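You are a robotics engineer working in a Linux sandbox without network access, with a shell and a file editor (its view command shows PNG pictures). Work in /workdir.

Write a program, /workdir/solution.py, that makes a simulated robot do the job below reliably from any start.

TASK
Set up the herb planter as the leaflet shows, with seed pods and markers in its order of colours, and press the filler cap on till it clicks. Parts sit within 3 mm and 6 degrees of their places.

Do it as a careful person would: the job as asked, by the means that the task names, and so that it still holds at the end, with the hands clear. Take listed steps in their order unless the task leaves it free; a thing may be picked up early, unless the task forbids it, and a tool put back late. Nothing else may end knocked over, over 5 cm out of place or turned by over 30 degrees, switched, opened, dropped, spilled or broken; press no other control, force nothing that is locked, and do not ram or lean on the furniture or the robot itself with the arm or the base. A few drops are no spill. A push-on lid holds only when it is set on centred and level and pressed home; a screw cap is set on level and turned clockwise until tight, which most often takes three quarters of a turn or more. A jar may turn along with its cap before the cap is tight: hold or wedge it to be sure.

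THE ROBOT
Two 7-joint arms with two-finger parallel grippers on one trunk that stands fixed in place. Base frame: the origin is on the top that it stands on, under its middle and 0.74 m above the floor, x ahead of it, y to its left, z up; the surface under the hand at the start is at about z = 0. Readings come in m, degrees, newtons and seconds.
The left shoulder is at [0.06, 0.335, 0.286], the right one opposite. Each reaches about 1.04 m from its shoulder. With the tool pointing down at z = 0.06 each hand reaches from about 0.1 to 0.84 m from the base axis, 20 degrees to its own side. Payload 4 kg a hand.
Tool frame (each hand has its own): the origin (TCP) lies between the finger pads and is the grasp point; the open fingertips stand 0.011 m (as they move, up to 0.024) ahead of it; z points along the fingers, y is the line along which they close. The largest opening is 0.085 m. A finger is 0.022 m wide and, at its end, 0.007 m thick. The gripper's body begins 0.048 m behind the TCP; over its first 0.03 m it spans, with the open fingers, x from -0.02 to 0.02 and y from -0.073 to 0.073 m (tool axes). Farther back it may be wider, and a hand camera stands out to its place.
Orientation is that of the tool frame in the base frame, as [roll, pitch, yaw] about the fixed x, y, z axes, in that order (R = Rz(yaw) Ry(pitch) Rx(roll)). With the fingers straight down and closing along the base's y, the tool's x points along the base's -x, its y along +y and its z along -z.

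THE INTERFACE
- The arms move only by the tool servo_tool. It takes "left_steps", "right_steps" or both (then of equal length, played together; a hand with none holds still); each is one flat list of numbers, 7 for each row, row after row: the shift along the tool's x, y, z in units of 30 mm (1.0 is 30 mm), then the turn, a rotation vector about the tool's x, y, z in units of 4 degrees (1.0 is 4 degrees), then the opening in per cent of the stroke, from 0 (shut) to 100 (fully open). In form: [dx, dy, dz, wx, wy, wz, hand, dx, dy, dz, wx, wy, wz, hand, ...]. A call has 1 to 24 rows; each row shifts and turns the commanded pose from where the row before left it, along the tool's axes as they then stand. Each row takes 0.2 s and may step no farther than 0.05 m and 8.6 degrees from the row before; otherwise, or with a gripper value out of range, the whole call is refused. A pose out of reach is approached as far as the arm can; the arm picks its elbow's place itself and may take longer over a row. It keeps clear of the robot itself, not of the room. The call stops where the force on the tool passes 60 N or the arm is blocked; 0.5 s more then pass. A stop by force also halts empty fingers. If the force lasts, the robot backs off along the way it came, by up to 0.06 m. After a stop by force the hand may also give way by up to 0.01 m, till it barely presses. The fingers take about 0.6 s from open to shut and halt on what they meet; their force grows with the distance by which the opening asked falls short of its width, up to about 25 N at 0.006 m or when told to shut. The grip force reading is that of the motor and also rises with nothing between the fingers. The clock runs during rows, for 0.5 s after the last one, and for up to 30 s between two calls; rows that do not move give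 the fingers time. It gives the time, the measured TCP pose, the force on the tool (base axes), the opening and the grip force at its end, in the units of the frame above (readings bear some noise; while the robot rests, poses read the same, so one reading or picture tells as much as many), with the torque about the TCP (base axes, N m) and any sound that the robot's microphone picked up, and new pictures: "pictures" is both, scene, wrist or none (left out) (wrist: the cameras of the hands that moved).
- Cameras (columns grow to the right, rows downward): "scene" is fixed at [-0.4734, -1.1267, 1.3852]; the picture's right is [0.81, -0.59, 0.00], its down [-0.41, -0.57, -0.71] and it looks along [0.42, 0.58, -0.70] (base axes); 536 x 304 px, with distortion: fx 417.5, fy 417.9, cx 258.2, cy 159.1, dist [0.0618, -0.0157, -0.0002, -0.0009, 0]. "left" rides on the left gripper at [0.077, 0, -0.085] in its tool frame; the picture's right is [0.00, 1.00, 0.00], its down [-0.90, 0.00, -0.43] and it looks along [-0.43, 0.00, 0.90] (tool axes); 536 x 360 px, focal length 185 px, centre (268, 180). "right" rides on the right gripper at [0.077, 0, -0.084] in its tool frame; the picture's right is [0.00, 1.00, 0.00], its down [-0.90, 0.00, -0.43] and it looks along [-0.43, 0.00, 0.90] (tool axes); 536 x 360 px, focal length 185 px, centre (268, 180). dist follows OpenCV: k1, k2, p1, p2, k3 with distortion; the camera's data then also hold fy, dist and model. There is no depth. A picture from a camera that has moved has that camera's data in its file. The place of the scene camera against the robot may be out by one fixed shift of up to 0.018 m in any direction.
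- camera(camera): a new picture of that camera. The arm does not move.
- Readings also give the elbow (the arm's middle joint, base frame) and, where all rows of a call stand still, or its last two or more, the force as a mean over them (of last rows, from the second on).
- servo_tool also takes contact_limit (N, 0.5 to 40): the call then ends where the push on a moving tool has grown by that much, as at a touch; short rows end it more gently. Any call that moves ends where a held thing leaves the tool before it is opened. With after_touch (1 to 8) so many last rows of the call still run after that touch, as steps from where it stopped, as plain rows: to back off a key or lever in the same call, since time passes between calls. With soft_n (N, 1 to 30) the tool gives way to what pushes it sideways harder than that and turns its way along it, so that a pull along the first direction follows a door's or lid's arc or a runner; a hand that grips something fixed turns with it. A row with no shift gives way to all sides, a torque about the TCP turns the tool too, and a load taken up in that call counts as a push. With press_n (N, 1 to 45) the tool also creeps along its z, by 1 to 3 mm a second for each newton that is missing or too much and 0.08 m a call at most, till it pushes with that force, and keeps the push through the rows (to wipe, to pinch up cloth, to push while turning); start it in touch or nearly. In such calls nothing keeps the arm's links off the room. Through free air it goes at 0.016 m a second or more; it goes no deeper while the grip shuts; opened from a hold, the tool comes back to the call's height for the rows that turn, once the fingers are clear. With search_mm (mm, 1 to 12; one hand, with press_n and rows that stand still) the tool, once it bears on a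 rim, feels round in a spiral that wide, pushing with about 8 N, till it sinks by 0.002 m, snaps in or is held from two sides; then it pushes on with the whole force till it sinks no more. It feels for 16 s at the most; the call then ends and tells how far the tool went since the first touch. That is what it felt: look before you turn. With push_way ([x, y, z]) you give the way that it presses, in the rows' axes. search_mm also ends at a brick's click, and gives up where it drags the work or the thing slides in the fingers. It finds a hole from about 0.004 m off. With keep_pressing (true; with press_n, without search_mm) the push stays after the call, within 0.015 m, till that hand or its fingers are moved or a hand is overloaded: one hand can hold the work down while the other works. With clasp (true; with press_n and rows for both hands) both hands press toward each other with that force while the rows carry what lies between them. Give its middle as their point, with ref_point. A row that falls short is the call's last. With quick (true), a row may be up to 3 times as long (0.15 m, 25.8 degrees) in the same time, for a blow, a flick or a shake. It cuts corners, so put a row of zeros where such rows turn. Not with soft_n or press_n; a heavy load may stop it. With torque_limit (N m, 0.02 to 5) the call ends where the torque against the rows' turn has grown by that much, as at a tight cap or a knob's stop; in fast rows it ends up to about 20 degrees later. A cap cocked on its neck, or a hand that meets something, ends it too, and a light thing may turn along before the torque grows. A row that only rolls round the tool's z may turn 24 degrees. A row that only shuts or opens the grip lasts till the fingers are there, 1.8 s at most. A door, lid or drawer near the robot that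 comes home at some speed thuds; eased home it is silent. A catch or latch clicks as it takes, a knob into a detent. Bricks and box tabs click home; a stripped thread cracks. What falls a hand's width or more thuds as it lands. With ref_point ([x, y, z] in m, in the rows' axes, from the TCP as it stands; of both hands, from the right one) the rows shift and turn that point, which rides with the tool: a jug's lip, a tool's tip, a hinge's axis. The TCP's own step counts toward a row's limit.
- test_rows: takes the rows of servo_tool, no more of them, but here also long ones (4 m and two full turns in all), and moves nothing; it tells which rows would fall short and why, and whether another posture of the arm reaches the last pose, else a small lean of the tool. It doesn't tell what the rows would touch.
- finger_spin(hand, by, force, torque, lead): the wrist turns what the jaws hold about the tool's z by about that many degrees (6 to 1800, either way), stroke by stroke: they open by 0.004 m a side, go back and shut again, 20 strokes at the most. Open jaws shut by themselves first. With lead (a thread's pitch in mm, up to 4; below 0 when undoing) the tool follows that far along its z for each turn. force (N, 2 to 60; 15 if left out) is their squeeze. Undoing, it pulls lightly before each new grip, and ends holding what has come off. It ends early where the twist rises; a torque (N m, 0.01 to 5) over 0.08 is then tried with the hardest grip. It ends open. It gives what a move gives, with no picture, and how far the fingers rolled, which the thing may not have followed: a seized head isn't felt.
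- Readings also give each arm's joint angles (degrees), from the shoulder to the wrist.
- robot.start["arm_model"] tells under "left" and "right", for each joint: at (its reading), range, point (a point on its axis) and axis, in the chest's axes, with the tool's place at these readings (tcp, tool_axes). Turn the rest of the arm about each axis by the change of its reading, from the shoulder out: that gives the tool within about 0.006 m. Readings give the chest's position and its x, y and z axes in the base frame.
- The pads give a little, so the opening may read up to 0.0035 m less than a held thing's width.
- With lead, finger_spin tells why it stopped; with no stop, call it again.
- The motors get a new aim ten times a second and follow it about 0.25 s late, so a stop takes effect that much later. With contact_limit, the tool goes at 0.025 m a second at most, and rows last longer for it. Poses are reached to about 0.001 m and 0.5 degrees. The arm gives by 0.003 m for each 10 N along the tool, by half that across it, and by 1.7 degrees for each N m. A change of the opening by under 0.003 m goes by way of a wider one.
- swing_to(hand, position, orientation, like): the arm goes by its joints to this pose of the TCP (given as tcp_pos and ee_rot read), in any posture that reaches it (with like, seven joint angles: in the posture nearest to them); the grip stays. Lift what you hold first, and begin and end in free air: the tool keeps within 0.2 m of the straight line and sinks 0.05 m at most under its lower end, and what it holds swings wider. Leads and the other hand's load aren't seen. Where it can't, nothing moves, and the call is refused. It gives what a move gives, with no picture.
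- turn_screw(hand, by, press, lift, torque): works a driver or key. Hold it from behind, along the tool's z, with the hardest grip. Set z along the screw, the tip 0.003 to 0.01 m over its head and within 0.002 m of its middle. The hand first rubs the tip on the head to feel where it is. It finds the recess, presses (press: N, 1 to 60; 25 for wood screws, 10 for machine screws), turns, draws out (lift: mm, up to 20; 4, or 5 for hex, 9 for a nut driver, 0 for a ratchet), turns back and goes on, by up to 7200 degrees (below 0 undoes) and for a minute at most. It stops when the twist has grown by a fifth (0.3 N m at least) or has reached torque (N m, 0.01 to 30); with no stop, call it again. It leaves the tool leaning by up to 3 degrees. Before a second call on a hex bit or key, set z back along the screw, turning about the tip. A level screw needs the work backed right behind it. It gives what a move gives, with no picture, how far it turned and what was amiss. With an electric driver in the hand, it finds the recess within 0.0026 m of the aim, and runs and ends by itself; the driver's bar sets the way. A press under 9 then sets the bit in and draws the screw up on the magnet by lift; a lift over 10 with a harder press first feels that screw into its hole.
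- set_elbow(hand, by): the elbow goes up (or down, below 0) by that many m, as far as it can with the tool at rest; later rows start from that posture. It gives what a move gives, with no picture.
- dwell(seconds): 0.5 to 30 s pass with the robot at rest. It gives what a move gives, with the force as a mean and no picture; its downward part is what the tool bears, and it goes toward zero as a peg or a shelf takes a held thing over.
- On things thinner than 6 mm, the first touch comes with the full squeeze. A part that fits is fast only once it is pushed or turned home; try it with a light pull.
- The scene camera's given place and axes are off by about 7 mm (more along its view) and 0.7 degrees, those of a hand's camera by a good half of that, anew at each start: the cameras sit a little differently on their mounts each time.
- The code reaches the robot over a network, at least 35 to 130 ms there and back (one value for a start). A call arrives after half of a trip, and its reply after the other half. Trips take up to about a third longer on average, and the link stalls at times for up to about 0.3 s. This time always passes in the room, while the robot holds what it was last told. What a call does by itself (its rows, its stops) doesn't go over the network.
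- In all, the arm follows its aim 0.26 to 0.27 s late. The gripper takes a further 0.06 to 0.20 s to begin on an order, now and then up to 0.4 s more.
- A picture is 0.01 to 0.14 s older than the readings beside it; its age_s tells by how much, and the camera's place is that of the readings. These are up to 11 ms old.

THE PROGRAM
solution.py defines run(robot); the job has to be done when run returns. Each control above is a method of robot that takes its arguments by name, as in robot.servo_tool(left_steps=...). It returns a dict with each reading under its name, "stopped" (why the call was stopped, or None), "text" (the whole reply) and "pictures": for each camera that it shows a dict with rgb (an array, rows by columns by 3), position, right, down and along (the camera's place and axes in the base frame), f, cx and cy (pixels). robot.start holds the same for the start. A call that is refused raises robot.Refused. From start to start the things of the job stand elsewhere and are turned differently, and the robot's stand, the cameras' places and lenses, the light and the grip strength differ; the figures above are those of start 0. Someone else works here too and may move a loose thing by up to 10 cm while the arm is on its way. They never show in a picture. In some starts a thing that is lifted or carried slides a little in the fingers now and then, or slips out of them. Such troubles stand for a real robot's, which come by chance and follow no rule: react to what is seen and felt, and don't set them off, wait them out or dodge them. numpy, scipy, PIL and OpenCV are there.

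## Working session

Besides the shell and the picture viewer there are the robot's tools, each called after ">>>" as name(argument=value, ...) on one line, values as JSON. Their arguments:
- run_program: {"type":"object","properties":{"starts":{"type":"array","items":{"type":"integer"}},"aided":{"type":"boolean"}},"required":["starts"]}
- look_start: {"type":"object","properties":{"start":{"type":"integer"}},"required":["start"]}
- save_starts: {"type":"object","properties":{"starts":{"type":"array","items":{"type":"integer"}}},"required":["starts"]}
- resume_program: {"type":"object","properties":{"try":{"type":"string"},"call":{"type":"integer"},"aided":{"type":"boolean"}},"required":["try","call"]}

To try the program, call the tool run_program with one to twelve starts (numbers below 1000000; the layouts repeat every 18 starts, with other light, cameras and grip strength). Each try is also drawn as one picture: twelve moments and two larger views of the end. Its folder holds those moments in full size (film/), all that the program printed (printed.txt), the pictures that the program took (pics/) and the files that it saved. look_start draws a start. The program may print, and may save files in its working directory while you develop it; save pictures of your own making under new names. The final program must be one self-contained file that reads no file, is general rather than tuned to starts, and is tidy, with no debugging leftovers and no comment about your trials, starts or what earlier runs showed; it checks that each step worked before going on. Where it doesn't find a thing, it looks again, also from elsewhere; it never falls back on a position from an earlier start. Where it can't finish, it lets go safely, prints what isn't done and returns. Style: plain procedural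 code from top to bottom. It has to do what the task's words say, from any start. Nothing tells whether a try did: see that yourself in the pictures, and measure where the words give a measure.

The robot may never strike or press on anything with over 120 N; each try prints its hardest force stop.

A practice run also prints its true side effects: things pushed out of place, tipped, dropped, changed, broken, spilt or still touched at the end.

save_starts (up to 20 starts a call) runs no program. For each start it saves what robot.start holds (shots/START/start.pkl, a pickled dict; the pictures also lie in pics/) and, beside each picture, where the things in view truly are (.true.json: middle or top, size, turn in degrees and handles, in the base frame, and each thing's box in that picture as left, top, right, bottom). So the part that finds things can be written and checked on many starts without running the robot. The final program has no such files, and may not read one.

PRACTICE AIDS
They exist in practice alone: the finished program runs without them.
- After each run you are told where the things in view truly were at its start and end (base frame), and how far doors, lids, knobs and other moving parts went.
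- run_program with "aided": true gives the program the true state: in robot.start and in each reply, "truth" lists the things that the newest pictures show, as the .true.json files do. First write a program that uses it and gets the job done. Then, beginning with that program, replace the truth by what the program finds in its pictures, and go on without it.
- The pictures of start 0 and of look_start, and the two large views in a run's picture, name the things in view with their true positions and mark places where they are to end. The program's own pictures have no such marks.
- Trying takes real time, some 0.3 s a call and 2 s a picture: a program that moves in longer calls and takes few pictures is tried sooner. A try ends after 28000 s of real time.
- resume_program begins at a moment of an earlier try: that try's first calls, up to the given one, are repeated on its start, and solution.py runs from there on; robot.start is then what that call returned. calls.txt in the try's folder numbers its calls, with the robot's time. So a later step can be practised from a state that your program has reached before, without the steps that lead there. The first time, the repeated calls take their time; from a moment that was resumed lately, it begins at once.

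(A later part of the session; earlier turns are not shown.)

```bash
cd /workdir && cat src/f_room.py src/g_looking.py src/h_planning.py
```

```text
# ---------------------------------------------------------------- the leaflet and the walls

# The printed sheet in mm from the middle of its lower edge: its size, the frame of the view from above, and the
# three rows of drawn parts (pods of step 6, finished planter, view from above) that give the order of colours.
TABLE_DEPTH = 0.78
SHEET, FRAME = (420, 300), ((19, 11), (183, 79))
SWATCHES = [[(-74, 152), (-59, 147), (-41, 140), (-26, 135)], [(-142, 72), (-122, 64), (-97, 55), (-77, 47)],
            [(38, 22), (76, 22), (124, 22), (162, 22)]]


def sheet_pose(tank, back, yaw, lean):
    axes = tank['R'] @ turn(UP, yaw) @ turn([1, 0, 0], 90 - lean)
    return to_world(tank, [0, back / 1000, 0]), axes


def flattened(w, views, p, R, step, image):
    """What the views that face a sheet show on it: their pictures, and where each one counts."""
    points, pictures, counts = p + grid(([-0.3, -0.01], [0.3, 0.31]), step, 0) @ R.T, [], []
    for view in views:
        cam = camera(w, view)
        if unit(cam[0] - points.mean((0, 1))) @ R[:, 2] > 0.45:
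            pixels = project(view, cam, points)
            pictures.append(sample(image(view), pixels))
            counts.append(sample(view['free'], pixels))
    return np.array(pictures), np.array(counts)


def find_leaflet(w, views, tank):
    """The leaflet's pose: the plane behind the tank on which the views agree, and the printed frame on it."""
    def discord(guess):
        ink, counts = flattened(w, views, *sheet_pose(tank, *guess), 0.006, lambda view: toned(view, 'ink'))
        if len(ink) < 2:
            return 0
        ink = (ink / 255 - 0.17) * counts
        squares = (ink ** 2).sum(0)
        return -(ink.sum(0) ** 2 - squares).sum() / ((squares * (counts.sum(0) - 1).clip(0)).sum() + 1)
    guess = min(itertools.product(range(110, 300, 8), (0,), (20, 30, 40)), key=discord)
    plane = minimize(discord, guess, method='Nelder-Mead', options=dict(
        initial_simplex=guess + np.vstack([np.zeros(3), np.diag([5, 3, 4])]), xatol=0.3, fatol=0.01))
    if plane.fun > -0.45:
        return None
    p, R = sheet_pose(tank, *plane.x)
    ink, counts = flattened(w, views, p, R, 0.001, lambda view: toned(view, 'ink'))
    ink = np.float32((ink * counts).sum(0) / (counts.sum(0) + 0.01))
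    frame = np.zeros(np.subtract(*FRAME[::-1]) + 13, np.float32)
    frame[5:-5, 5:-5], frame[8:-8, 8:-8] = 1, 0
    frame = cv2.GaussianBlur(frame, (0, 0), 1) - cv2.GaussianBlur(frame, (0, 0), 3)
    score = cv2.matchTemplate(ink[:, :130], frame, cv2.TM_CCORR)
    shift = np.array(np.unravel_index(score.argmax(), score.shape)) + 6 - (300, 10) - FRAME[0]
    return p + R[:, :2] @ shift / 1000, R


def read_order(w, views, p, R):
    """The colours from left to right as the leaflet shows them; None where it is too unclear."""
    pictures, counts = flattened(w, views, p, R, 0.001, lambda view: view['rgb'])
    sheet = np.log((pictures * counts[..., None]).sum(0) / (counts.sum(0)[..., None] + 0.01) + 15)
    sheet -= sheet.mean(2, keepdims=True)
    likeness = np.zeros((4, 4))
    for row in SWATCHES:
        for place, (u, v) in enumerate(np.add(row, (300, 10))):
            tint = sheet[u - 3:u + 4, v - 2:v + 3].mean((0, 1)) - np.median(sheet[u - 20:u + 21, v - 10:v + 21], (0, 1))
            likeness[place] += unit(np.array(TINTS)) @ tint / (np.linalg.norm(tint) + 0.05)
    orders = sorted(itertools.permutations(range(4)), key=lambda order: -likeness[range(4), order].sum())
    best, second = (likeness[range(4), order].sum() for order in orders[:2])
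    log('order', orders[0], best, second)  # DEV
    return [COLOURS[k] for k in orders[0]] if best > 5 and best - second > 1 else None


def find_bounds(w, views, tank):
    """The free table top: between the dark lines of the back wall, the left wall and the next bench."""
    x, y, _ = tank['p']
    area = np.array([0.0, y - 0.9]), np.array([x + 0.6, y + 0.9])
    cells = grid(area, 0.004, 0)
    ink = agreement(w, views, 'ink', cells, sights_of(w, views, area, 0.004, 0))
    xs, ys = cells[:, 0, 0], cells[0, :, 1]
    across = np.percentile(ink[:, abs(abs(ys - y) - 0.42) < 0.17], 35, axis=1) * (xs > x + 0.22)
    along = np.percentile(ink[xs < x + 0.25], 30, axis=0)
    along -= ndimage.median_filter(along, 21)
    lines = [(xs, across), (ys, along * (ys > y + 0.45)), (ys, along * (ys < y - 0.45))]
    log('bounds', [round(float(darkness.max()), 2) for _, darkness in lines])  # DEV
    return [float(places[darkness.argmax()]) if darkness.max() > 0.04 else None for places, darkness in lines]


def furnish(w, leaflet, bounds):
    """Enters the table, the walls, the next bench and the leaflet with its stand as things to keep clear of."""
    (p, R), (back, left, right), (across, high) = leaflet, bounds, np.divide(SHEET, 2000)
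    w['table'] = np.array([back - TABLE_DEPTH, right]), np.array([back, left])
    w['sheet'] = leaflet
    w['leaflet'] = [(p + R @ [0, high, -0.004], R, np.array([across, high, 0.004]), 0.0)]
    w['room'] = [half_space([0, 0, 0], UP), half_space([back - 0.004, 0, 0], [-1, 0, 0]),
                 half_space([0, left - 0.004, 0], [0, -1, 0]),
                 (p + R @ [0, high, -0.1], R, np.array([across, high, 0.1]), 0.0),
                 (np.array([0.3, right - 0.53, 0.0]), np.eye(3), np.array([0.6, 0.5, 0.12]), 0.0)]


# ---------------------------------------------------------------- looking round

def ring_pose(w, hand, bearing, radius, z, lean=0, roll=180):
    """Tool poses given by their bearing and distance from the shoulder."""
    radius, z = np.asarray(radius)[..., None], np.asarray(z)[..., None]
    p = w['arm'][hand]['shoulder'] * [1, 1, 0] + turn(UP, bearing)[..., 0] * radius + UP * z
    return p, pointing_down(np.add(bearing, roll), lean)


def free_poses(w, hand, room, *choices):
    """Those of all the ring poses made from these choices that the hand can take with room to spare."""
    p, R = ring_pose(w, hand, *np.transpose(list(itertools.product(*choices))))
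    keep = ease(w, hand, p, R) > 6
    p, R, solids = p[keep], R[keep], obstacles(w, hand, parked=True) + [half_space(UP * CRUISE, UP)]
    keep = clearance(w, hand, p, R, OPEN, solids) > room
    return p[keep], R[keep]


def choose_parking(w):
    """For each hand, a pose as far out to its own side as the room allows."""
    bearings = dict(left=range(55, -30, -5), right=range(-55, 30, 5))
    poses = {hand: free_poses(w, hand, 0.02, bearings[hand], [0.33], [0.34]) for hand in HANDS}
    w['park'] = {hand: (p[0], R[0]) if len(p) else pose(w, hand) for hand, (p, R) in poses.items()}


def park(w, hand):
    if w['park'] and not is_at(w, hand, *w['park'][hand]):
        travel(w, hand, *w['park'][hand])


def sight_lines(view, cam, points):
    """The directions from points to one or more cameras, and what each look is worth (0 to 1)."""
    rays = cam[0] - points
    shown = sample(view['free'], project(view, cam, points).reshape(-1, len(points), 2)).reshape(rays.shape[:-1])
    return unit(rays), shown * ramp(np.linalg.norm(rays, axis=-1), 0.5, 0.22) * ramp(unit(rays)[..., 2], 0.35, 0.6)


def survey(w, points, wanted, views=(), hands=HANDS, most=10):
    """Takes pictures till each point has been seen well `wanted` times, from different sides; gives the views."""
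    views, need, earlier = list(views), np.full(len(points), float(wanted)), []

    def worth(directions, quality):
        for old, old_quality in earlier:
            quality = quality * (1 - old_quality * ramp(dot(directions, old), 0.88, 0.99))
        return np.minimum(quality, need)

    def count(view):
        directions, quality = sight_lines(view, camera(w, view), points)
        inside = [thing for thing in w['things'] if distance(solids_of(thing), points).max() < 0.004]
        need[:] -= worth(directions, quality * (0.2 + 0.8 * in_sight(w, view, points, inside)))
        earlier.append((directions, quality))
    for view in views:
        count(view)
    for hand in sorted(hands, key=lambda hand: abs(w['arm'][hand]['shoulder'][1] - points[:, 1].mean())):
        if hand in w['held'] or need.mean() < 0.05:
            continue
        p, R = free_poses(w, hand, 0.02, range(-100, 101, 15), (0.22, 0.31, 0.41, 0.52), (0.18, 0.27), (-25, 0, 25),
                          (75, 125, 180, 235, 285))
        lens = dict(next(view for view in w['views'] if view['hand'] == hand), tool=pose(w, hand), gap=OPEN)
        lens['free'] = finger_mask(w, lens)
        places, axes = camera(w, dict(lens, tool=(p, R)))
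        lines, fresh = sight_lines(lens, (places[:, None], axes), points), np.ones(len(p))
        for _ in range(most):
            gain, here = worth(*lines).sum(1) * fresh, pose(w, hand)
            if gain.max(initial=0) < 0.3 + 0.03 * len(points):
                break
            best = np.argmax(gain / (1 + np.linalg.norm(p - here[0], axis=1) + angle(R[..., 0], here[1][:, 0]) / 300))
            fresh[best], w['gap'][hand] = 0, OPEN
            park(w, other(hand))
            if travel(w, hand, p[best], R[best]):
                views.append(look(w, hand))
                count(views[-1])
    log('survey', len(points), 'views', len(views), 'need', need.mean())  # DEV
    return views


def table_points(w, area):
    points = grid((np.maximum(area[0], w['table'][0]), np.minimum(area[1], w['table'][1])), 0.045, 0.03).reshape(-1, 3)
    return np.float64(points[distance(w['room'][1:] + TRUNK + [column(w, hand) for hand in HANDS], points) > 0.015])


def first_look(w):
    """From high up, finds the tank, the leaflet and the walls; tells whether all of them were found."""
    w['room'] = [half_space(UP * CRUISE, UP), half_space([0.62, 0, 0], [-1, 0, 0]),
                 half_space([0, max(0.45, pose(w, 'left')[0][1] + 0.09), 0], [0, -1, 0])]
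    w['views'] = [make_view(w, hand, w['robot'].start) for hand in HANDS]
    rounds = [[(42, 0.46, 0.3, 35, 318), (20, 0.37, 0.3, 30, 310), (50, 0.4, 0.32, -25), (15, 0.4, 0.32, -25),
               (-25, 0.4, 0.32, -25), (-50, 0.28, 0.28), (-10, 0.28, 0.28), (35, 0.28, 0.28), (70, 0.28, 0.28)],
              [(60, 0.5, 0.33, -25), (55, 0.42, 0.3, 30, 300), (35, 0.42, 0.33, -25), (0, 0.42, 0.33, -25)]]
    for poses in rounds:
        for ring in poses:
            if travel(w, 'right', *ring_pose(w, 'right', *ring)):
                look(w, 'right')
        w['things'] = []
        tank = find_large(w, w['views'], 'tank')
        w['things'] = [tank]
        calibrate(w, [tank], w['views'])
        leaflet, bounds = find_leaflet(w, w['views'], tank), find_bounds(w, w['views'], tank)
        if tank['match'] > 0.6 and leaflet and None not in bounds:
            furnish(w, leaflet, bounds)
            choose_parking(w)
            return True
    return False


def level(thing, z):
    thing['p'], thing['R'] = np.r_[middle(thing)[:2], z], turn(unit(np.cross(thing['R'][:, 2], UP)), tilt(thing)) @ thing['R']


def calibrate(w, things, views):
    """Fits the large parts together with the places of the cameras on the hands."""
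    fit(w, things, views, (8, 6, 5, 4, 3, 2, 1.5, 1.5), give=(10, 10, 3, 2, 2, 5), mounts=True)
    level(known(w, 'tank'), 0)
    for view in w['views']:
        view['free'] = finger_mask(w, view)
    log('calibrate', [(t['kind'], np.round(t['p'], 4).tolist(), round(tilt(t), 1), round(float(t['match']), 2)) for t in things], *[np.round(m * 1000, 1) for m in w['mount'].values()])  # DEV


def colour_order(w):
    """Reads the order of colours from the leaflet, from closer up where it is unclear."""
    p, R = w['sheet']
    for wanted in (2, 4, 0):
        order = read_order(w, w['views'], p, R)
        if order or not wanted:
            return order
        survey(w, p + np.c_[np.concatenate(SWATCHES), np.full(12, 5)] @ R.T / 1000, wanted, most=wanted)


def search(w, near=None, views=()):
    """Looks for the missing parts: round a place first, then all over the table."""
    areas = [w['table']] if near is None else [(near[:2] - 0.15, near[:2] + 0.15), w['table']]
    for area in areas:
        views = survey(w, table_points(w, area), 2.2, views)
        if not known(w, 'deck'):
            deck = find_large(w, views, 'deck', w['table'])
            deck['since'] = min(view['time'] for view in views)
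            calibrate(w, [deck, known(w, 'tank')], views)
            w['things'] += [deck] * int(deck['match'] > 0.6)
        find_parts(w, views, area)
        audit(w)  # DEV
        if known(w, 'deck') and not missing(w):
            return


def track(w, thing, view):
    """Fits a thing again in a new view: True if it is still there, False if not, None if the view can't tell."""
    trial = dict(thing)
    fit(w, [trial], [view], (5, 3, 2, 1.5), give=(3, 3, 1, 1, 1, 3), but=[thing])
    clear = trial['seen'] > 25 and np.linalg.norm(camera(w, view)[0] - thing['p']) < 0.32
    if trial['match'] > (0.35 if thing['kind'] == 'dome' else 0.45):
        shift = np.linalg.norm(middle(trial) - middle(thing))
        return trial if shift < 0.008 else False
    return False if clear else None


def check_parts(w, view, target):
    """Checks in a new view that the target and the parts near it are where they were; looks for those that aren't."""
    gone = []
    for thing in w['things']:
        if thing['kind'] != 'tank' and 'seat' not in thing and np.linalg.norm(thing['p'] - target['p']) < 0.2:
            found = track(w, thing, view)
            if found is False or thing is target and not found:
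                gone.append(thing)
                log('GONE', name(thing), thing['p'], found)  # DEV
            elif thing is target:
                if np.linalg.norm(middle(found) - middle(thing)) > 0.003:
                    thing['since'] = view['time']
                views = views_of(w, [each for each in w['views'] if each['time'] >= thing['since']], middle(thing), 4, [thing])
                thing.update(found)
                fit(w, [thing], views or [view], (2, 1.5), give=(3, 3, 2, 2, 2, 3))
                if thing['kind'] != 'deck':
                    ground(w, thing, views or [view])
    for thing in gone:
        forget(w, thing)
    return gone


# ---------------------------------------------------------------- planning

LEANS = (0, 10, -10, 20, -20, 30, -30, 40, -40, 50, -50)
FULL_MARKS = 1.7


def seat_pose(base, kind, column_x):
    """Where a part's foot and axes are to end on its base: the tank for the deck, the deck for the others."""
    x, y, z, _ = SEATS[kind]
    return to_world(base, np.divide([column_x if x is None else x, y, z], 1000)), base['R'].copy()


def base_of(w, kind):
    return known(w, 'tank' if kind == 'deck' else 'deck')


def hold_for(thing, spin, lean, across):
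    """A part's foot and axes in the tool frame, for fingers that are spun about its axis and lean against it.

    The pads' corner nearest to the foot stays above the part's limit, and off its axis by so much that the pads
    get a long hold and, where the part lies, keep off the table.
    """
    R, low, slope = pointing_down(spin, lean), GRIPS[thing['kind']][1] / 1000, np.radians(abs(lean))
    off, top = max(0.011 * (1 - abs(lean) / 45), -0.006), corners(thing['kind'])[:, 2].max()
    if 45 < tilt(thing) < 135 and abs(lean) < 80:
        above_floor = to_world(thing, UP * top)[2] - lowest(thing)
        off = max(off, 0.022 * np.cos(slope) - above_floor + 0.0012)
        low = min(low, top - 0.007 - off * np.tan(slope))
    side = 1 if lean <= 0 else -1
    corner = -side * turn(UP, spin)[:, 0] * off + UP * low
    return R.T @ (R @ [side * 0.011, 0, fingertip(across)] - corner), R.T


def tool_pose(p, R, hold):
    """The tool's pose with the held part at (p, R); R may be a stack."""
    axes = R @ hold[1].T
    return p - axes @ hold[0], axes


def lifted(p, R, gap, load=None):
    """The poses straight above at which the hand and its load are at cruising height."""
    points = hand_points(gap)[0] if load is None else np.vstack([hand_points(gap)[0], load])
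    return p + UP * (CRUISE + 0.014 - p[..., 2] - (R[..., 2, :] @ points.T).min(-1))[..., None]


def rate(w, hand, p, R, gaps, solids, load):
    """How good tool poses are to go straight down to and up from; minus infinity where they won't do."""
    top = lifted(p, R, gaps[0], load)
    slack = np.minimum(ease(w, hand, p, R), ease(w, hand, top, R))
    room = np.where(slack > 0, 0.008, 0)
    for at, gap, carried in ((p, gaps[1], None), (p, gaps[0], None), (p + UP * 0.012, gaps[1], None),
                             (p + UP * 0.036, gaps[1], None), (top, gaps[1], load)):
        some = room > 0.0004
        if some.any():
            room[some] = np.minimum(room[some], clearance(w, hand, at[some], R[some], gap, solids, carried))
    score = np.where(room > 0.0004, np.sqrt(ramp(room, 0, 0.008)) + 0.7 * ramp(slack, 0, 20), -np.inf)
    for failed_hand, failed_p, failed_R in w['failed']:
        alike = (np.linalg.norm(p - failed_p, axis=1) < 0.02) & (angle(R[..., 0], failed_R[:, 0]) < 25)
        score -= 0.6 * alike * (failed_hand == hand)
    return score


def spins_about(kind, R):
    """The orientations in which a part looks the same as at R, and what each costs."""
    spins = np.arange(0, 360, 15 if kind in ROUND else 180 if kind == 'marker' else 360)
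    return R @ turn(UP, spins), 0.8 * (spins > 0) * (kind == 'marker')


def best_setting(w, hand, thing, hold, across, p, R):
    """The best way to set a held part down at (p, R): its score and the part's axes."""
    axes, cost = spins_about(thing['kind'], R)
    score = rate(w, hand, *tool_pose(p, axes, hold), (across, across + 0.008), obstacles(w, hand, thing, True),
                 points_in_hand(thing['kind'], hold)) - cost
    return score.max(), axes[score.argmax()]


def grasps(w, thing, hand, lean):
    """Yields the ways in which a hand can pick a part up at this lean: the best spin for each opening."""
    kind, across = thing['kind'], GRIPS[thing['kind']][0] / 1000
    sides = dict(deck=[(90, across, 0), (270, across, 0)],
                 marker=[(0, across, 0), (180, across, 0), (90, 0.0315, 0.7), (270, 0.0315, 0.7)]).get(kind, [(0, across, 0)])
    axes = thing['R'] @ turn(UP, np.arange(0, 360, 15 if kind in ROUND else 360))
    solids = obstacles(w, hand, thing, True) + [half_space(UP * max(0, lowest(thing) - 0.0005), UP)]
    for spin, across, cost in sides:
        hold = hold_for(thing, spin, lean, across)
        p, R = tool_pose(thing['p'], axes, hold)
        cost += abs(lean) / 70 + ramp(angle(R[..., 2], -UP), 40, 60) + 2 * abs(R[:, 2, 1])
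        for spare, narrow in ((0.026, 0), (0.012, 0.3)):
            score = rate(w, hand, p, R, (across, across + spare), solids, points_in_hand(kind, hold)) - cost - narrow
            if score.max() > -np.inf:
                yield dict(score=score.max(), hand=hand, thing=thing, hold=hold, across=across, gap=across + spare,
                           spin=thing['R'].T @ axes[score.argmax()], lean=lean)
            if score.max() > 1.3 - cost.min():
                break


def plan_move(w, things, goals, leans=LEANS):
    """A good grasp with which one of the things can be set at one of its goals: (key, foot, axes). None if none."""
    best = dict(total=-np.inf)
    hands = sorted(HANDS, key=lambda hand: is_at(w, hand, *w['park'][hand]))
    for lean, hand, thing in itertools.product(leans, hands, things):
        if best['total'] > 2 * FULL_MARKS - 0.25 - abs(lean) / 70:
            break
        for grasp in grasps(w, thing, hand, lean):
            for key, p, R in goals(thing):
                if grasp['score'] + FULL_MARKS > best['total'] + 0.15:
                    total = grasp['score'] + best_setting(w, hand, thing, grasp['hold'], grasp['across'], p, R)[0]
                    if total > best['total']:
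                        best = dict(grasp, total=total, goal=key)
    return best if 'goal' in best else None
```

```bash
cd /workdir && cat dv.py t7.py t8.py sim0.py mont.py src/t_phys.py; cat tmp/a.txt tmp/b.txt
```

```text
# offline helpers: build the module from src and load recorded views
import glob,pickle,sys,types,importlib,numpy as np,cv2,time
from mont import mont
np.set_printoptions(precision=4,suppress=True,linewidth=200)
def build():
    files=sorted(glob.glob('/workdir/src/[a-k]_*.py'));files.insert(1,'/workdir/src/dev.py')
    src=''.join(open(f).read() for f in files);open('/workdir/tmp/S.py','w').write(src);sys.path.insert(0,'/workdir/tmp')
    import S;return S
S=build()
RUNS={int(d.split('start')[1]):d for d in sorted(glob.glob('/workdir/runs/01[01]_start*'))}
def world(k):
    return S.begin(types.SimpleNamespace(start=pickle.load(open(f'/workdir/shots/{k%18}/start.pkl','rb'))))
def addview(w,f):
    d=pickle.load(open(f,'rb'))
    if 'hand' in d: h=d['hand'];pic=dict(d['pic'],rgb=d['rgb']);tr=d['r'].get('truth')
    else: h='left' if '/L_' in f else 'right';pic=d['pic'];tr=d.get('truth')
    w['read']=d['r'];v=S.make_view(w,h,dict(d['r'],pictures={h:pic}));v['raw']=pic['rgb'];v['truth']=tr;v['file']=f;w['views'].append(v);return v
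def load(k,d=None):
    w=world(k)
    for f in sorted(glob.glob((d or RUNS[k])+'/v*.pkl')):addview(w,f)
    return w
KIND={'planter deck':'deck','pod cup':'cup','sprouting dome':'dome','filler cap':'cap','float gauge':'gauge'}
COL=dict(basil='green',chive='purple',dill='yellow',thyme='red')
def truth(views):
    T={}
    for v in views:
        for t in v['truth'] or []:T[t['name'],tuple(t['centre'])]=t
    out=[]
    for (n,c),t in T.items():
        kind=KIND.get(n) or ('pod' if 'seed' in n else 'marker' if 'marker' in n else None)
        if kind is None:continue
        th=S.new_thing(kind,np.array(c)-[0,0,t['size'][2]/2],S.turn(S.UP,t['yaw']),COL.get(n.split()[0]));th['c']=np.array(c);th['tilt']=t['tilt'];out.append(th)
    return out
def draw(w,v,things,scale=2,crop=None,edges=True):
    cam=S.camera(w,v);im=cv2.resize(v['raw'][...,::-1],None,fx=scale,fy=scale,interpolation=cv2.INTER_CUBIC)
    cs,_=cv2.findContours(np.uint8(v['free']),cv2.RETR_LIST,cv2.CHAIN_APPROX_NONE);cv2.polylines(im,[np.int32(c*scale+scale//2) for c in cs],True,(0,255,255),1)
    for t in things:
        if ((S.middle(t)-cam[0])@cam[1])[2]<0.03:continue
        P,N,C=S.outline(t,v,cam);P=S.to_world(t,P);uv=S.project(v,cam,P);ok=S.in_sight(w,v,P,[t])
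        if not ok.any():continue
        off,st=S.find_edges(v,uv,N,C,1.5);hit=np.minimum(st/0.5,1)*np.exp(-0.5*(off/0.8)**2)
        for q,o,hh in zip(uv,ok,hit):
            if o:cv2.circle(im,tuple(np.int32(((q+0.5)*scale-0.5)*16)),8*max(1,scale//3),(255,255,0) if hh>0.5 else (255,0,255),-1,cv2.LINE_AA,4)
    if crop is not None:
        c=np.int32((S.project(v,cam,crop[0])+0.5)*scale);r=crop[1];im=cv2.copyMakeBorder(im,r,r,r,r,0);c=np.clip(c,0,[536*scale-1,360*scale-1]);im=im[c[1]:c[1]+2*r,c[0]:c[0]+2*r]
    return im[::-1,::-1].copy()
def loadcal(k):
    w=world(k);w['mount'],w['things']=pickle.load(open(f'/workdir/tmp/cal{k}.pkl','rb'))
    for f in sorted(glob.glob(RUNS[k]+'/v*.pkl')):addview(w,f)
    return w
def loadworld(k):
    w=world(k);w.update(pickle.load(open(f'/workdir/tmp/world{k}.pkl','rb')))
    for f in sorted(glob.glob(RUNS[k]+'/v*.pkl')):addview(w,f)
    return w
def strip(w,t,V,n=5,scale=6,r=130):
    vs=S.views_of(w,V,S.middle(t),n,[t]);return [draw(w,v,[t],scale,(S.middle(t),r)) for v in vs]+[np.zeros((2*r,2*r,3),np.uint8)]*(n-len(vs))
from dv import *
S.log=lambda *a:None
for k in map(int,sys.argv[1:]):
    w=world(k);w.update(pickle.load(open(f'/workdir/tmp/world{k}.pkl','rb')));S.choose_parking(w);S.level(w['things'][0],0);out=[];t0=time.time()
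    order=dict(zip(S.COLOURS,S.COLUMNS))
    for kind in('deck','cap','gauge','cup','pod','marker','dome'):
        free=list(S.COLUMNS)
        while True:
            things=[t for t in w['things'] if t['kind']==kind and 'seat' not in t]
            if not things:break
            goals=lambda t:[(c,*S.seat_pose(S.base_of(w,kind),kind,c)) for c in([order[t['colour']]] if t['colour'] else free if kind in('cup','dome') else [0])]
            pl=S.plan_move(w,things,goals)
            if pl is None:t=things[0];c=goals(t)[0][0];out.append('%s:NONE(%s %d)'%(S.name(t),np.round(t['p'],2),sum(len(list(S.grasps(w,t,h,l))) for h in S.HANDS for l in S.LEANS)))
            else:t=pl['thing'];c=pl['goal'];out.append('%s:%s%d/%.1f'%(kind[:3],pl['hand'][0],pl['lean'],pl['total']))
            t['p'],t['R']=S.seat_pose(S.base_of(w,kind),kind,c);t['seat']=c
            if c in free:free.remove(c)
    print(k,round(time.time()-t0),np.round(w['park']['left'][0][:2],2),' '.join(out),flush=True)
from dv import *
S.log=lambda *a:None
def why(w,hand,p,R,gap,solids):
    g=S.posture(w,hand,p,R);return 'span %.2f bend %.0f roll %.0f twist %.0f ease %.0f room %.1f'%(g['span'],g['bend'],g['roll'],g['twist'],S.ease(w,hand,p,R),1000*S.clearance(w,hand,p[None],R[None],gap,solids)[0])
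t=S.new_thing('cup',[0,0,0],np.eye(3))
for lean in(0,20,-20,50,-50):
    h=S.hold_for(t,0,lean,0.04);p,R=S.tool_pose(t['p'],t['R'],h);print(lean,[np.round((p+R@[s*0.011,0,S.fingertip(0.04)])*1000,1) for s in(1,-1)],R[:,2])
for k,nm,hand in((10,'deck','left'),(9,'cap','left'),(12,'yellow pod','right'),(10,'cup','left')):
    w=world(k);w.update(pickle.load(open(f'/workdir/tmp/world{k}.pkl','rb')));S.choose_parking(w);S.level(w['things'][0],0)
    t=max([t for t in w['things'] if S.name(t)==nm],key=S.tilt);print(k,nm,t['p'],t['R'][:,2]);sol=S.obstacles(w,hand,t,True)
    for lean in((0,) if nm=='deck' else(50,-50,70,-70)):
        for spin in(90,270):
            hold=S.hold_for(t,spin,lean,S.GRIPS[t['kind']][0]/1000);p,R=S.tool_pose(t['p'],t['R'],hold)
            if R[2,2]>-0.3:continue
            print(' ',lean,spin,why(w,hand,p,R,S.GRIPS[t['kind']][0]/1000,sol))
            if nm=='deck':print('     set',why(w,hand,*S.tool_pose(*S.seat_pose(w['things'][0],'deck',0),hold),0.01,sol))
# kinematic stand-in for the robot, to check planning offline
import pickle,numpy as np,types
from scipy.spatial.transform import Rotation
def make(S,k):
    s=pickle.load(open(f'/workdir/shots/{k}/start.pkl','rb'));rb=types.SimpleNamespace(start=s,Refused=ValueError)
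    W=S.begin(rb);st=dict(s);st['pictures']={h:s['pictures'][h] for h in S.HANDS}
    def put(h,p,R):
        st[h+'_tcp_pos']=p.tolist();st[h+'_ee_rot']=Rotation.from_matrix(R).as_euler('xyz',degrees=True).tolist()
        g=S.posture(W,h,p,R);st[h+'_elbow']=g['elbow'].tolist();q=list(st[h+'_joint angles']);q[6]=round(float((g['roll']-180)*(1 if h=='right' else -1)));st[h+'_joint angles']=q
    def servo_tool(**kw):
        for h in S.HANDS:
            if h+'_steps' in kw:
                W['read']=st;p,R=S.pose(W,h);rows=np.reshape(kw[h+'_steps'],(-1,7));assert len(rows)<=24
                for r in rows:
                    assert np.linalg.norm(r[:3])*0.03<=0.05 and np.linalg.norm(r[3:6])*4<=8.6,r
                    p=p+R@r[:3]*0.03;R=R@Rotation.from_rotvec(r[3:6]*4,degrees=True).as_matrix()
                put(h,p,R);st['t']=round(st['t']+0.2*len(rows)+0.6,1);st[h+'_gripper_width']=round(rows[-1,6]*0.00085,4)
        return {k:v for k,v in st.items() if k!='arm_model'}
    def swing(hand,**kw):
        W['read']=st;put(hand,*S.pose(W,hand));return {k:v for k,v in st.items() if k!='arm_model'}
    rb.servo_tool=servo_tool;rb.swing_to=swing;rb.set_elbow=swing
    return rb
import sys,cv2,numpy as np
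def mont(files,out,cols=2,scale=1,flip=False):
    ims=[]
    for f in files:
        im=cv2.imread(f) if isinstance(f,str) else f
        if flip: im=im[::-1,::-1]
        im=cv2.resize(im,None,fx=scale,fy=scale,interpolation=cv2.INTER_CUBIC if scale>=1 else cv2.INTER_AREA)
        ims.append(im)
    h=max(i.shape[0] for i in ims);w=max(i.shape[1] for i in ims)
    rows=(len(ims)+cols-1)//cols
    M=np.zeros((rows*h,cols*w,3),np.uint8)
    for k,i in enumerate(ims):
        M[(k//cols)*h:(k//cols)*h+i.shape[0],(k%cols)*w:(k%cols)*w+i.shape[1]]=i
    cv2.imwrite(out,M)
if __name__=='__main__':
    out,cols,scale,flip=sys.argv[1],int(sys.argv[2]),float(sys.argv[3]),int(sys.argv[4])
    mont(sys.argv[5:],out,cols,scale,flip)
TC=np.array([0.3163,-0.023]);TY=-89.86
def D(x,y): return TC+turn(UP,TY)[:2,:2]@[x,y]
def run(robot):
    w=begin(robot)
    def pick(h,xy,ztip,wd,yaw,gap):
        print('PICK',xy);R=down(yaw);p=np.r_[xy,ztip+tip(wd)];w['gap'][h]=gap
        travel(w,h,[*xy,0.17],R)
        if h=='left' and swivel(w,h)>5:set_swivel(w,h,-20)
        go(w,h,p+[0,0,0.03],R);go(w,h,p,R,step=0.01);trim(w,h,p,R)
        w['gap'][h]=0;rest(w,h);go(w,h,p+[0,0,0.02],R,step=0.01);go(w,h,[*xy,0.19],R);rest(w,h,4)
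    def put(h,xy,ztip,wd,yaw,clear,name,lim=4):
        print('PUT',name);R=down(yaw);p=np.r_[xy,ztip+tip(wd)]
        travel(w,h,[*xy,0.19],R);go(w,h,p+[0,0,clear+0.015],R);snap(w,h,'over_'+name);go(w,h,p+[0,0,clear],R,step=0.005);trim(w,h,p+[0,0,clear],R)
        go(w,h,w['aim'][h][0]-[0,0,clear+0.008],step=0.003,contact_limit=lim);print('   dz',(pose(w,h)[0]-p)*1000);rest(w,h,4)
    def release(h,gap,name):
        w['gap'][h]=gap;rest(w,h);p,R=w['aim'][h];go(w,h,p+[0,0,0.03],step=0.01);go(w,h,[*p[:2],0.17]);snap(w,h,'done_'+name)
    travel(w,'right',[0.35,-0.5,0.3],down(-120))
    h='left';print(swivel(w,h))
    travel(w,h,[0.38,0.33,0.25],down(-60))
    set_swivel(w,h,-25)
    pick(h,[0.3017,0.2261],0.016,0.008,-91.07,0.035);snap(w,h,'hold_deck')
    put(h,TC,0.069,0.008,-179.86,0.010,'deck');release(h,0.03,'deck')
    pick(h,[0.508,0.266],0.009,0.028,-90,0.05)
    put(h,D(0.075,0.038),0.064+0.003,0.028,-90,0.009,'cap')
    for f in(8,14,20,28):
        r=rest(w,h,6,press_n=f);w['aim'][h]=pose(w,h)
    release(h,0.04,'cap')
    pick(h,[0.336,0.494],0.060,0.014,-90,0.04)
    put(h,D(-0.075,0.040),0.064+0.010,0.014,-90,0.054,'gauge');release(h,0.025,'gauge')
    travel(w,h,[0.45,0.42,0.33],down(-60))
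    h='right'
    pick(h,[0.149,0.023],0.050,0.040,0,0.07)
    put(h,D(-0.108,0.004),0.064+0.004,0.040,-90,0.05,'cup');release(h,0.05,'cup')
    pick(h,[0.333,-0.338],0.067,0.035,-90,0.06)
    put(h,D(-0.108,0.004),0.064+0.0155,0.035,-90,0.06,'pod');release(h,0.045,'pod')
    pick(h,[0.269,0.323],0.035,0.004,-91,0.03);snap(w,h,'hold_marker')
    travel(w,h,[0.36,0.1,0.24],down(0))
    travel(w,'left',[0.40,0.36,0.28],down(-90,25));go(w,'left',[0.36,0.23,0.25],down(-90,45));snap(w,'left','side0')
    travel(w,h,[0.36,0.1,0.24],down(-90));snap(w,'left','side1')
    travel(w,h,[0.36,0.0,0.14],down(0));snap(w,'left','side2')
    travel(w,h,[0.36,0.0,0.2],down(-90))
    go(w,'left',[0.40,0.36,0.28],down(-90,25));travel(w,'left',[0.45,0.42,0.33],down(-60))
    put(h,D(-0.108,-0.039),0.064+0.027,0.004,-89.86,0.017,'marker');release(h,0.012,'marker')
    pick(h,[0.504,-0.511],0.020,0.0475,-90,0.075)
    put(h,D(-0.108,0.004),0.064+0.0225,0.0475,-45,0.028,'dome');release(h,0.054,'dome')
    for i,(yaw,lean,x,y,z) in enumerate([(0,0,0.36,-0.02,0.2),(0,-20,0.40,-0.02,0.17),(0,20,0.32,-0.02,0.2),(-90,0,0.316,-0.1,0.18),(-90,20,0.316,-0.1,0.18),(-90,-20,0.316,-0.1,0.16),(-180,0,0.26,-0.02,0.18),(-180,20,0.3,-0.02,0.18),(-180,-20,0.23,-0.02,0.16)]):
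        w['gap'][h]=0.085;travel(w,h,[x,y,z],down(yaw,lean));rest(w,h);snap(w,h,'end%d'%i)
    print('TOUCH');w['gap'][h]=0
    travel(w,h,[*D(0.075,-0.01),0.2],down(-90));go(w,h,[*D(0.075,-0.012),0.1]);go(w,h,[*D(0.075,-0.012),0.08],step=0.002,contact_limit=2);rest(w,h,4);go(w,h,[*D(0.075,-0.012),0.2])
    travel(w,h,[0.22,-0.03,0.2],down(-90));go(w,h,[0.22,-0.03,0.035]);go(w,h,[0.22,-0.03,0.015],step=0.002,contact_limit=2);rest(w,h,4);go(w,h,[0.22,-0.03,0.2])
0 30 [0.35 0.5 ] dec:r0/3.1 cap:l10/2.5 gau:l0/3.2 cup:l10/2.9 cup:l-10/2.9 cup:l10/2.8 cup:r30/2.5 pod:l0/2.9 pod:l0/2.9 pod:l0/2.9 pod:r10/2.7 mar:l0/3.2 mar:l0/3.0 mar:l30/2.4 mar:l40/1.9 dom:r0/3.2 dom:r0/3.1 dom:r10/3.1 dom:r20/2.9
1 27 [0.39 0.33] dec:l0/3.0 cap:NONE([ 0.09  0.16 -0.  ] 19) gau:l10/3.1 cup:l0/2.9 cup:r10/2.8 cup:r0/2.8 cup:r10/2.8 pod:l0/2.9 pod:r10/2.8 pod:r10/2.8 pod:r20/2.6 mar:l0/3.4 mar:r0/3.1 mar:l0/3.1 mar:l-10/3.2 dom:r0/3.2 dom:r10/3.1 dom:r10/3.0 dom:r20/2.8
2 24 [0.39 0.33] dec:r10/3.0 cap:l-10/2.3 gau:l0/3.3 cup:l0/3.0 cup:r10/2.9 cup:l-20/2.7 cup:r40/2.4 pod:l0/2.9 pod:r0/2.8 pod:r10/2.8 pod:r20/2.6 mar:l0/3.4 mar:r0/3.2 mar:l0/3.0 mar:l-10/3.1 dom:r0/3.2 dom:r0/3.1 dom:r10/3.1 dom:r10/3.0
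3 20 [0.39 0.33] dec:r10/2.9 cap:l20/2.3 gau:l0/3.3 cup:r0/2.9 cup:r10/2.9 cup:r10/2.8 cup:r20/2.7 pod:l0/2.9 pod:r10/2.8 pod:r10/2.8 pod:r30/2.4 mar:l0/3.4 mar:r0/3.1 mar:l0/3.1 mar:l-10/3.2 dom:r0/3.3 dom:l10/3.1 dom:r10/3.1 dom:r20/2.9
4 23 [0.39 0.33] dec:r10/3.0 cap:l-10/2.6 gau:l10/3.2 cup:l0/3.0 cup:r10/2.9 cup:l-10/2.9 cup:r10/2.7 pod:r0/2.9 pod:r0/2.8 pod:r10/2.8 pod:r10/2.6 mar:l0/3.4 mar:l0/3.0 mar:l-10/3.1 mar:r0/2.7 dom:r0/3.2 dom:r0/3.1 dom:r10/3.1 dom:r10/3.0
5 25 [0.39 0.33] dec:l0/3.0 cap:l10/2.4 gau:r0/3.1 cup:l0/2.9 cup:l0/2.9 cup:r10/2.9 cup:r10/2.8 pod:r0/2.9 pod:r10/2.8 pod:r10/2.8 pod:r40/2.3 mar:l0/3.4 mar:r0/3.2 mar:l0/3.1 mar:l-10/3.2 dom:r0/3.3 dom:r0/3.1 dom:r20/3.0 dom:r20/2.8
6 23 [0.39 0.33] dec:l0/3.0 cap:l-10/2.6 gau:l0/3.3 cup:l0/3.0 cup:r10/2.9 cup:r10/2.9 cup:r20/2.7 pod:l0/2.9 pod:r0/2.8 pod:r10/2.8 pod:r40/2.3 mar:l0/3.4 mar:r0/3.2 mar:l0/3.1 mar:l-10/3.2 dom:r0/3.3 dom:r0/3.1 dom:r10/3.1 dom:r10/3.0
7 27 [0.39 0.33] dec:r10/3.0 cap:l-10/2.6 gau:l0/3.3 cup:l0/2.9 cup:r10/2.9 cup:r10/2.8 cup:r20/2.7 pod:l0/2.9 pod:r10/2.8 pod:l10/2.8 pod:r20/2.5 mar:l0/3.4 mar:r0/3.1 mar:l0/3.0 mar:l-10/3.2 dom:r0/3.3 dom:r10/3.1 dom:r10/3.0 dom:r20/2.9
8 25 [0.39 0.33] dec:l20/2.9 cap:r10/2.6 gau:l0/3.2 cup:r0/2.9 cup:r10/2.9 cup:r10/2.8 cup:r10/2.8 pod:r0/2.9 pod:r10/2.8 pod:r40/2.3 pod:r40/2.3 mar:l0/3.4 mar:r0/3.2 mar:l0/3.1 mar:l-10/3.3 dom:r0/3.0 dom:r10/3.1 dom:r10/3.0 dom:r20/2.9
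9 24 [0.38 0.39] dec:r10/3.0 cap:NONE([0.19 0.27 0.01] 0) gau:l0/3.3 cup:l0/3.0 cup:r10/2.8 cup:r20/2.7 cup:r50/1.5 pod:r0/2.9 pod:r10/2.8 pod:r20/2.6 pod:l20/2.5 mar:l0/3.3 mar:l0/3.2 mar:r0/3.2 mar:l0/3.0 dom:l0/3.3 dom:r10/3.1 dom:r10/3.0 dom:r20/2.9
10 30 [0.25 0.6 ] deck:NONE([0.33 0.45 0.01] 9) cap:NONE([ 0.09  0.47 -0.  ] 9) gau:l0/3.3 cup:r0/3.0 cup:l10/2.9 cup:r10/2.8 cup:NONE([0.2  0.04 0.01] 2) pod:l0/2.9 pod:r0/2.9 pod:l0/2.9 pod:r-20/2.5 mar:l0/3.3 mar:l0/3.4 mar:l10/3.1 mar:l0/3.1 dom:l0/3.3 dom:r0/3.1 dom:r10/3.1 dom:l0/2.9
11 28 [0.39 0.33] dec:l0/2.9 cap:NONE([ 0.19  0.14 -0.  ] 22) gau:l0/3.2 cup:l0/2.8 cup:r10/2.8 cup:r10/2.7 cup:r40/2.2 pod:r0/2.9 pod:r0/2.8 pod:r10/2.8 pod:l20/2.6 mar:l0/3.4 mar:r0/3.2 mar:l0/3.1 mar:l-10/3.2 dom:r0/3.2 dom:r0/3.1 dom:r0/3.0 dom:r10/2.9
12 18 [0.39 0.33] dec:l0/3.0 cap:r10/2.5 gau:l0/3.3 cup:l0/2.9 cup:r10/2.8 cup:r10/2.8 pod:l-10/3.3 pod:r10/2.8 purple pod:NONE([ 0.21 -0.52  0.01] 4) yellow pod:NONE([ 0.52 -0.43  0.01] 0) mar:l0/3.4 mar:r0/3.2 mar:l0/3.1 mar:l-10/3.2 dom:r0/3.3 dom:r10/3.1 dom:r10/3.0 dom:l-20/2.8
13 30 [0.35 0.5 ] dec:r0/3.1 cap:l0/2.7 gau:l10/3.1 cup:l0/3.0 cup:l0/3.0 cup:r10/2.9 cup:l10/2.9 pod:l0/2.9 pod:r10/2.8 pod:r20/2.6 pod:r40/2.3 mar:l0/3.2 mar:l40/2.5 mar:l20/2.2 mar:l40/1.9 dom:r0/3.3 dom:l10/3.1 dom:r10/3.1 dom:l-20/2.8
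14 26 [0.31 0.54] dec:l10/2.9 cap:r0/2.6 gau:l0/3.3 cup:r0/2.9 cup:l0/2.9 cup:r10/2.8 cup:r20/2.6 pod:l0/2.9 pod:l0/2.9 pod:r10/2.8 pod:l20/2.6 mar:l0/3.4 mar:l0/3.2 mar:l0/3.0 mar:l30/2.8 dom:l0/3.3 dom:r0/3.2 dom:r0/3.2 dom:l20/2.6
15 31 [0.38 0.39] dec:r10/3.0 cap:NONE([0.5  0.22 0.  ] 21) gau:l0/3.2 cup:l0/2.9 cup:l0/2.9 cup:l0/2.9 cup:r20/2.6 pod:l0/2.9 pod:r10/2.8 pod:r10/2.8 pod:r10/2.7 mar:l0/3.2 mar:l0/3.0 mar:r0/2.6 mar:l40/2.0 dom:r0/3.2 dom:r10/3.1 dom:r0/3.0 dom:l30/2.2
```

View /workdir/start0/pics/000_scene.png

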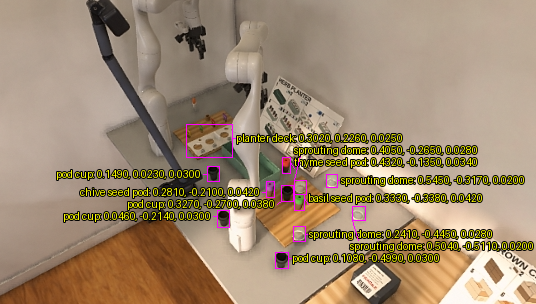

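```bash
cd /workdir && sed -i 's/side = 1 if lean <= 0 else -1/side = 1 if lean >= 0 else -1/' src/h_planning.py && export OMP_NUM_THREADS=1 && timeout 100 python t8.py && (timeout 300 python t7.py 1 9 10 > tmp/a.txt & timeout 300 python t7.py 11 12 15 > tmp/b.txt; wait; cat tmp/a.txt tmp/b.txt)
```

```text
0 [array([-11. ,   0. ,  50.6]), array([11. ,  0. , 50.6])] [ 0.  0. -1.]
20 [array([-6.1,  0. , 50.6]), array([14.6,  0. , 58.1])] [ 0.342   0.     -0.9397]
-20 [array([-14.6,   0. ,  58.1]), array([ 6.1,  0. , 50.6])] [-0.342   0.     -0.9397]
50 [array([ 1.2,  0. , 50.6]), array([15.4,  0. , 67.5])] [ 0.766   0.     -0.6428]
-50 [array([-15.4,   0. ,  67.5]), array([-1.2,  0. , 50.6])] [-0.766   0.     -0.6428]
10 deck [0.3297 0.4515 0.0088] [-0.0022 -0.0057  1.    ]
  0 90 span 0.30 bend 27 roll 196 twist 52 ease 7 room 19.7
     set span 0.34 bend 38 roll 341 twist 35 ease -16 room 5.3
  0 270 span 0.30 bend 27 roll 16 twist 52 ease -24 room 19.7
     set span 0.34 bend 38 roll 161 twist 35 ease 18 room 5.3
9 cap [0.189  0.2671 0.0135] [ 0.4338  0.901  -0.    ]
  50 270 span 0.27 bend 51 roll 330 twist 53 ease -5 room -27.7
  -50 90 span 0.27 bend 51 roll 150 twist 53 ease 5 room -27.7
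  70 270 span 0.20 bend 36 roll 319 twist 78 ease -18 room 1.0
  -70 90 span 0.20 bend 36 roll 139 twist 78 ease -18 room 1.0
12 yellow pod [ 0.5242 -0.4335  0.0122] [ 0.9924 -0.0163  0.1219]
  50 270 span 0.72 bend 111 roll 10 twist 3 ease -30 room -85.0
  -50 90 span 0.72 bend 111 roll 190 twist 3 ease -3 room -85.0
  70 270 span 0.62 bend 70 roll 11 twist 0 ease -29 room -23.5
  -70 90 span 0.62 bend 70 roll 191 twist 0 ease 29 room -23.5
10 cup [0.1995 0.0361 0.0141] [-0.978  -0.0196  0.2079]
  50 270 span 0.30 bend 16 roll 304 twist 21 ease -4 room -20.9
  -50 90 span 0.30 bend 16 roll 124 twist 21 ease -4 room -46.2
  70 270 span 0.30 bend 19 roll 215 twist 48 ease -1 room -3.6
  -70 90 span 0.30 bend 19 roll 35 twist 48 ease -5 room -16.2
1 18 [0.39 0.33] dec:l0/3.0 cap:r10/2.7 gau:l10/3.2 cup:l0/3.0 cup:r10/2.9 cup:r10/2.9 cup:r10/2.8 pod:l0/2.9 pod:r10/2.8 pod:r10/2.8 pod:r20/2.6 mar:l0/3.4 mar:r0/3.1 mar:l0/3.1 mar:l-10/3.2 dom:r0/3.2 dom:r10/3.1 dom:r10/3.0 dom:r20/2.8
9 18 [0.38 0.39] dec:r10/3.0 cap:NONE([0.19 0.27 0.01] 0) gau:l0/3.3 cup:l0/3.0 cup:r10/2.9 cup:r20/2.7 cup:r50/1.1 pod:r0/2.9 pod:r10/2.8 pod:r20/2.6 pod:l20/2.5 mar:l0/3.3 mar:l0/3.2 mar:r0/3.2 mar:l0/3.0 dom:l0/3.3 dom:r10/3.1 dom:r10/3.0 dom:r20/2.9
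10 22 [0.25 0.6 ] deck:NONE([0.33 0.45 0.01] 9) cap:l40/2.2 gau:l0/3.3 cup:l0/3.0 cup:l10/2.9 cup:r10/2.8 cup:NONE([0.2  0.04 0.01] 0) pod:l0/2.9 pod:r0/2.9 pod:l0/2.9 pod:r-20/2.5 mar:l0/3.3 mar:l0/3.4 mar:l10/3.1 mar:l0/3.1 dom:l0/3.3 dom:r0/3.1 dom:r10/3.1 dom:l0/2.9
11 17 [0.39 0.33] dec:l0/3.0 cap:r10/2.7 gau:l0/3.3 cup:l0/3.0 cup:r10/2.9 cup:r10/2.9 cup:r40/2.4 pod:r0/2.9 pod:r0/2.8 pod:r10/2.8 pod:l20/2.6 mar:l0/3.4 mar:r0/3.2 mar:l0/3.1 mar:l-10/3.2 dom:r0/3.2 dom:r0/3.1 dom:r0/3.0 dom:r10/3.0
12 15 [0.39 0.33] dec:l0/3.0 cap:r10/2.7 gau:l0/3.3 cup:l0/3.0 cup:r10/2.9 cup:r10/2.9 pod:r10/2.8 pod:l-10/2.8 purple pod:NONE([ 0.21 -0.52  0.01] 3) yellow pod:NONE([ 0.52 -0.43  0.01] 0) mar:l0/3.4 mar:r0/3.2 mar:l0/3.1 mar:l-10/3.2 dom:r0/3.3 dom:r10/3.1 dom:r10/3.0 dom:l-20/2.8
15 20 [0.38 0.39] dec:r10/3.0 cap:l0/2.8 gau:l0/3.3 cup:l0/3.0 cup:l0/3.0 cup:l0/3.0 cup:r20/2.7 pod:l0/2.9 pod:r10/2.8 pod:r10/2.8 pod:r10/2.7 mar:l0/3.2 mar:l0/3.0 mar:r0/2.6 mar:l40/2.0 dom:r0/3.2 dom:r10/3.1 dom:r0/3.0 dom:l30/2.2
```

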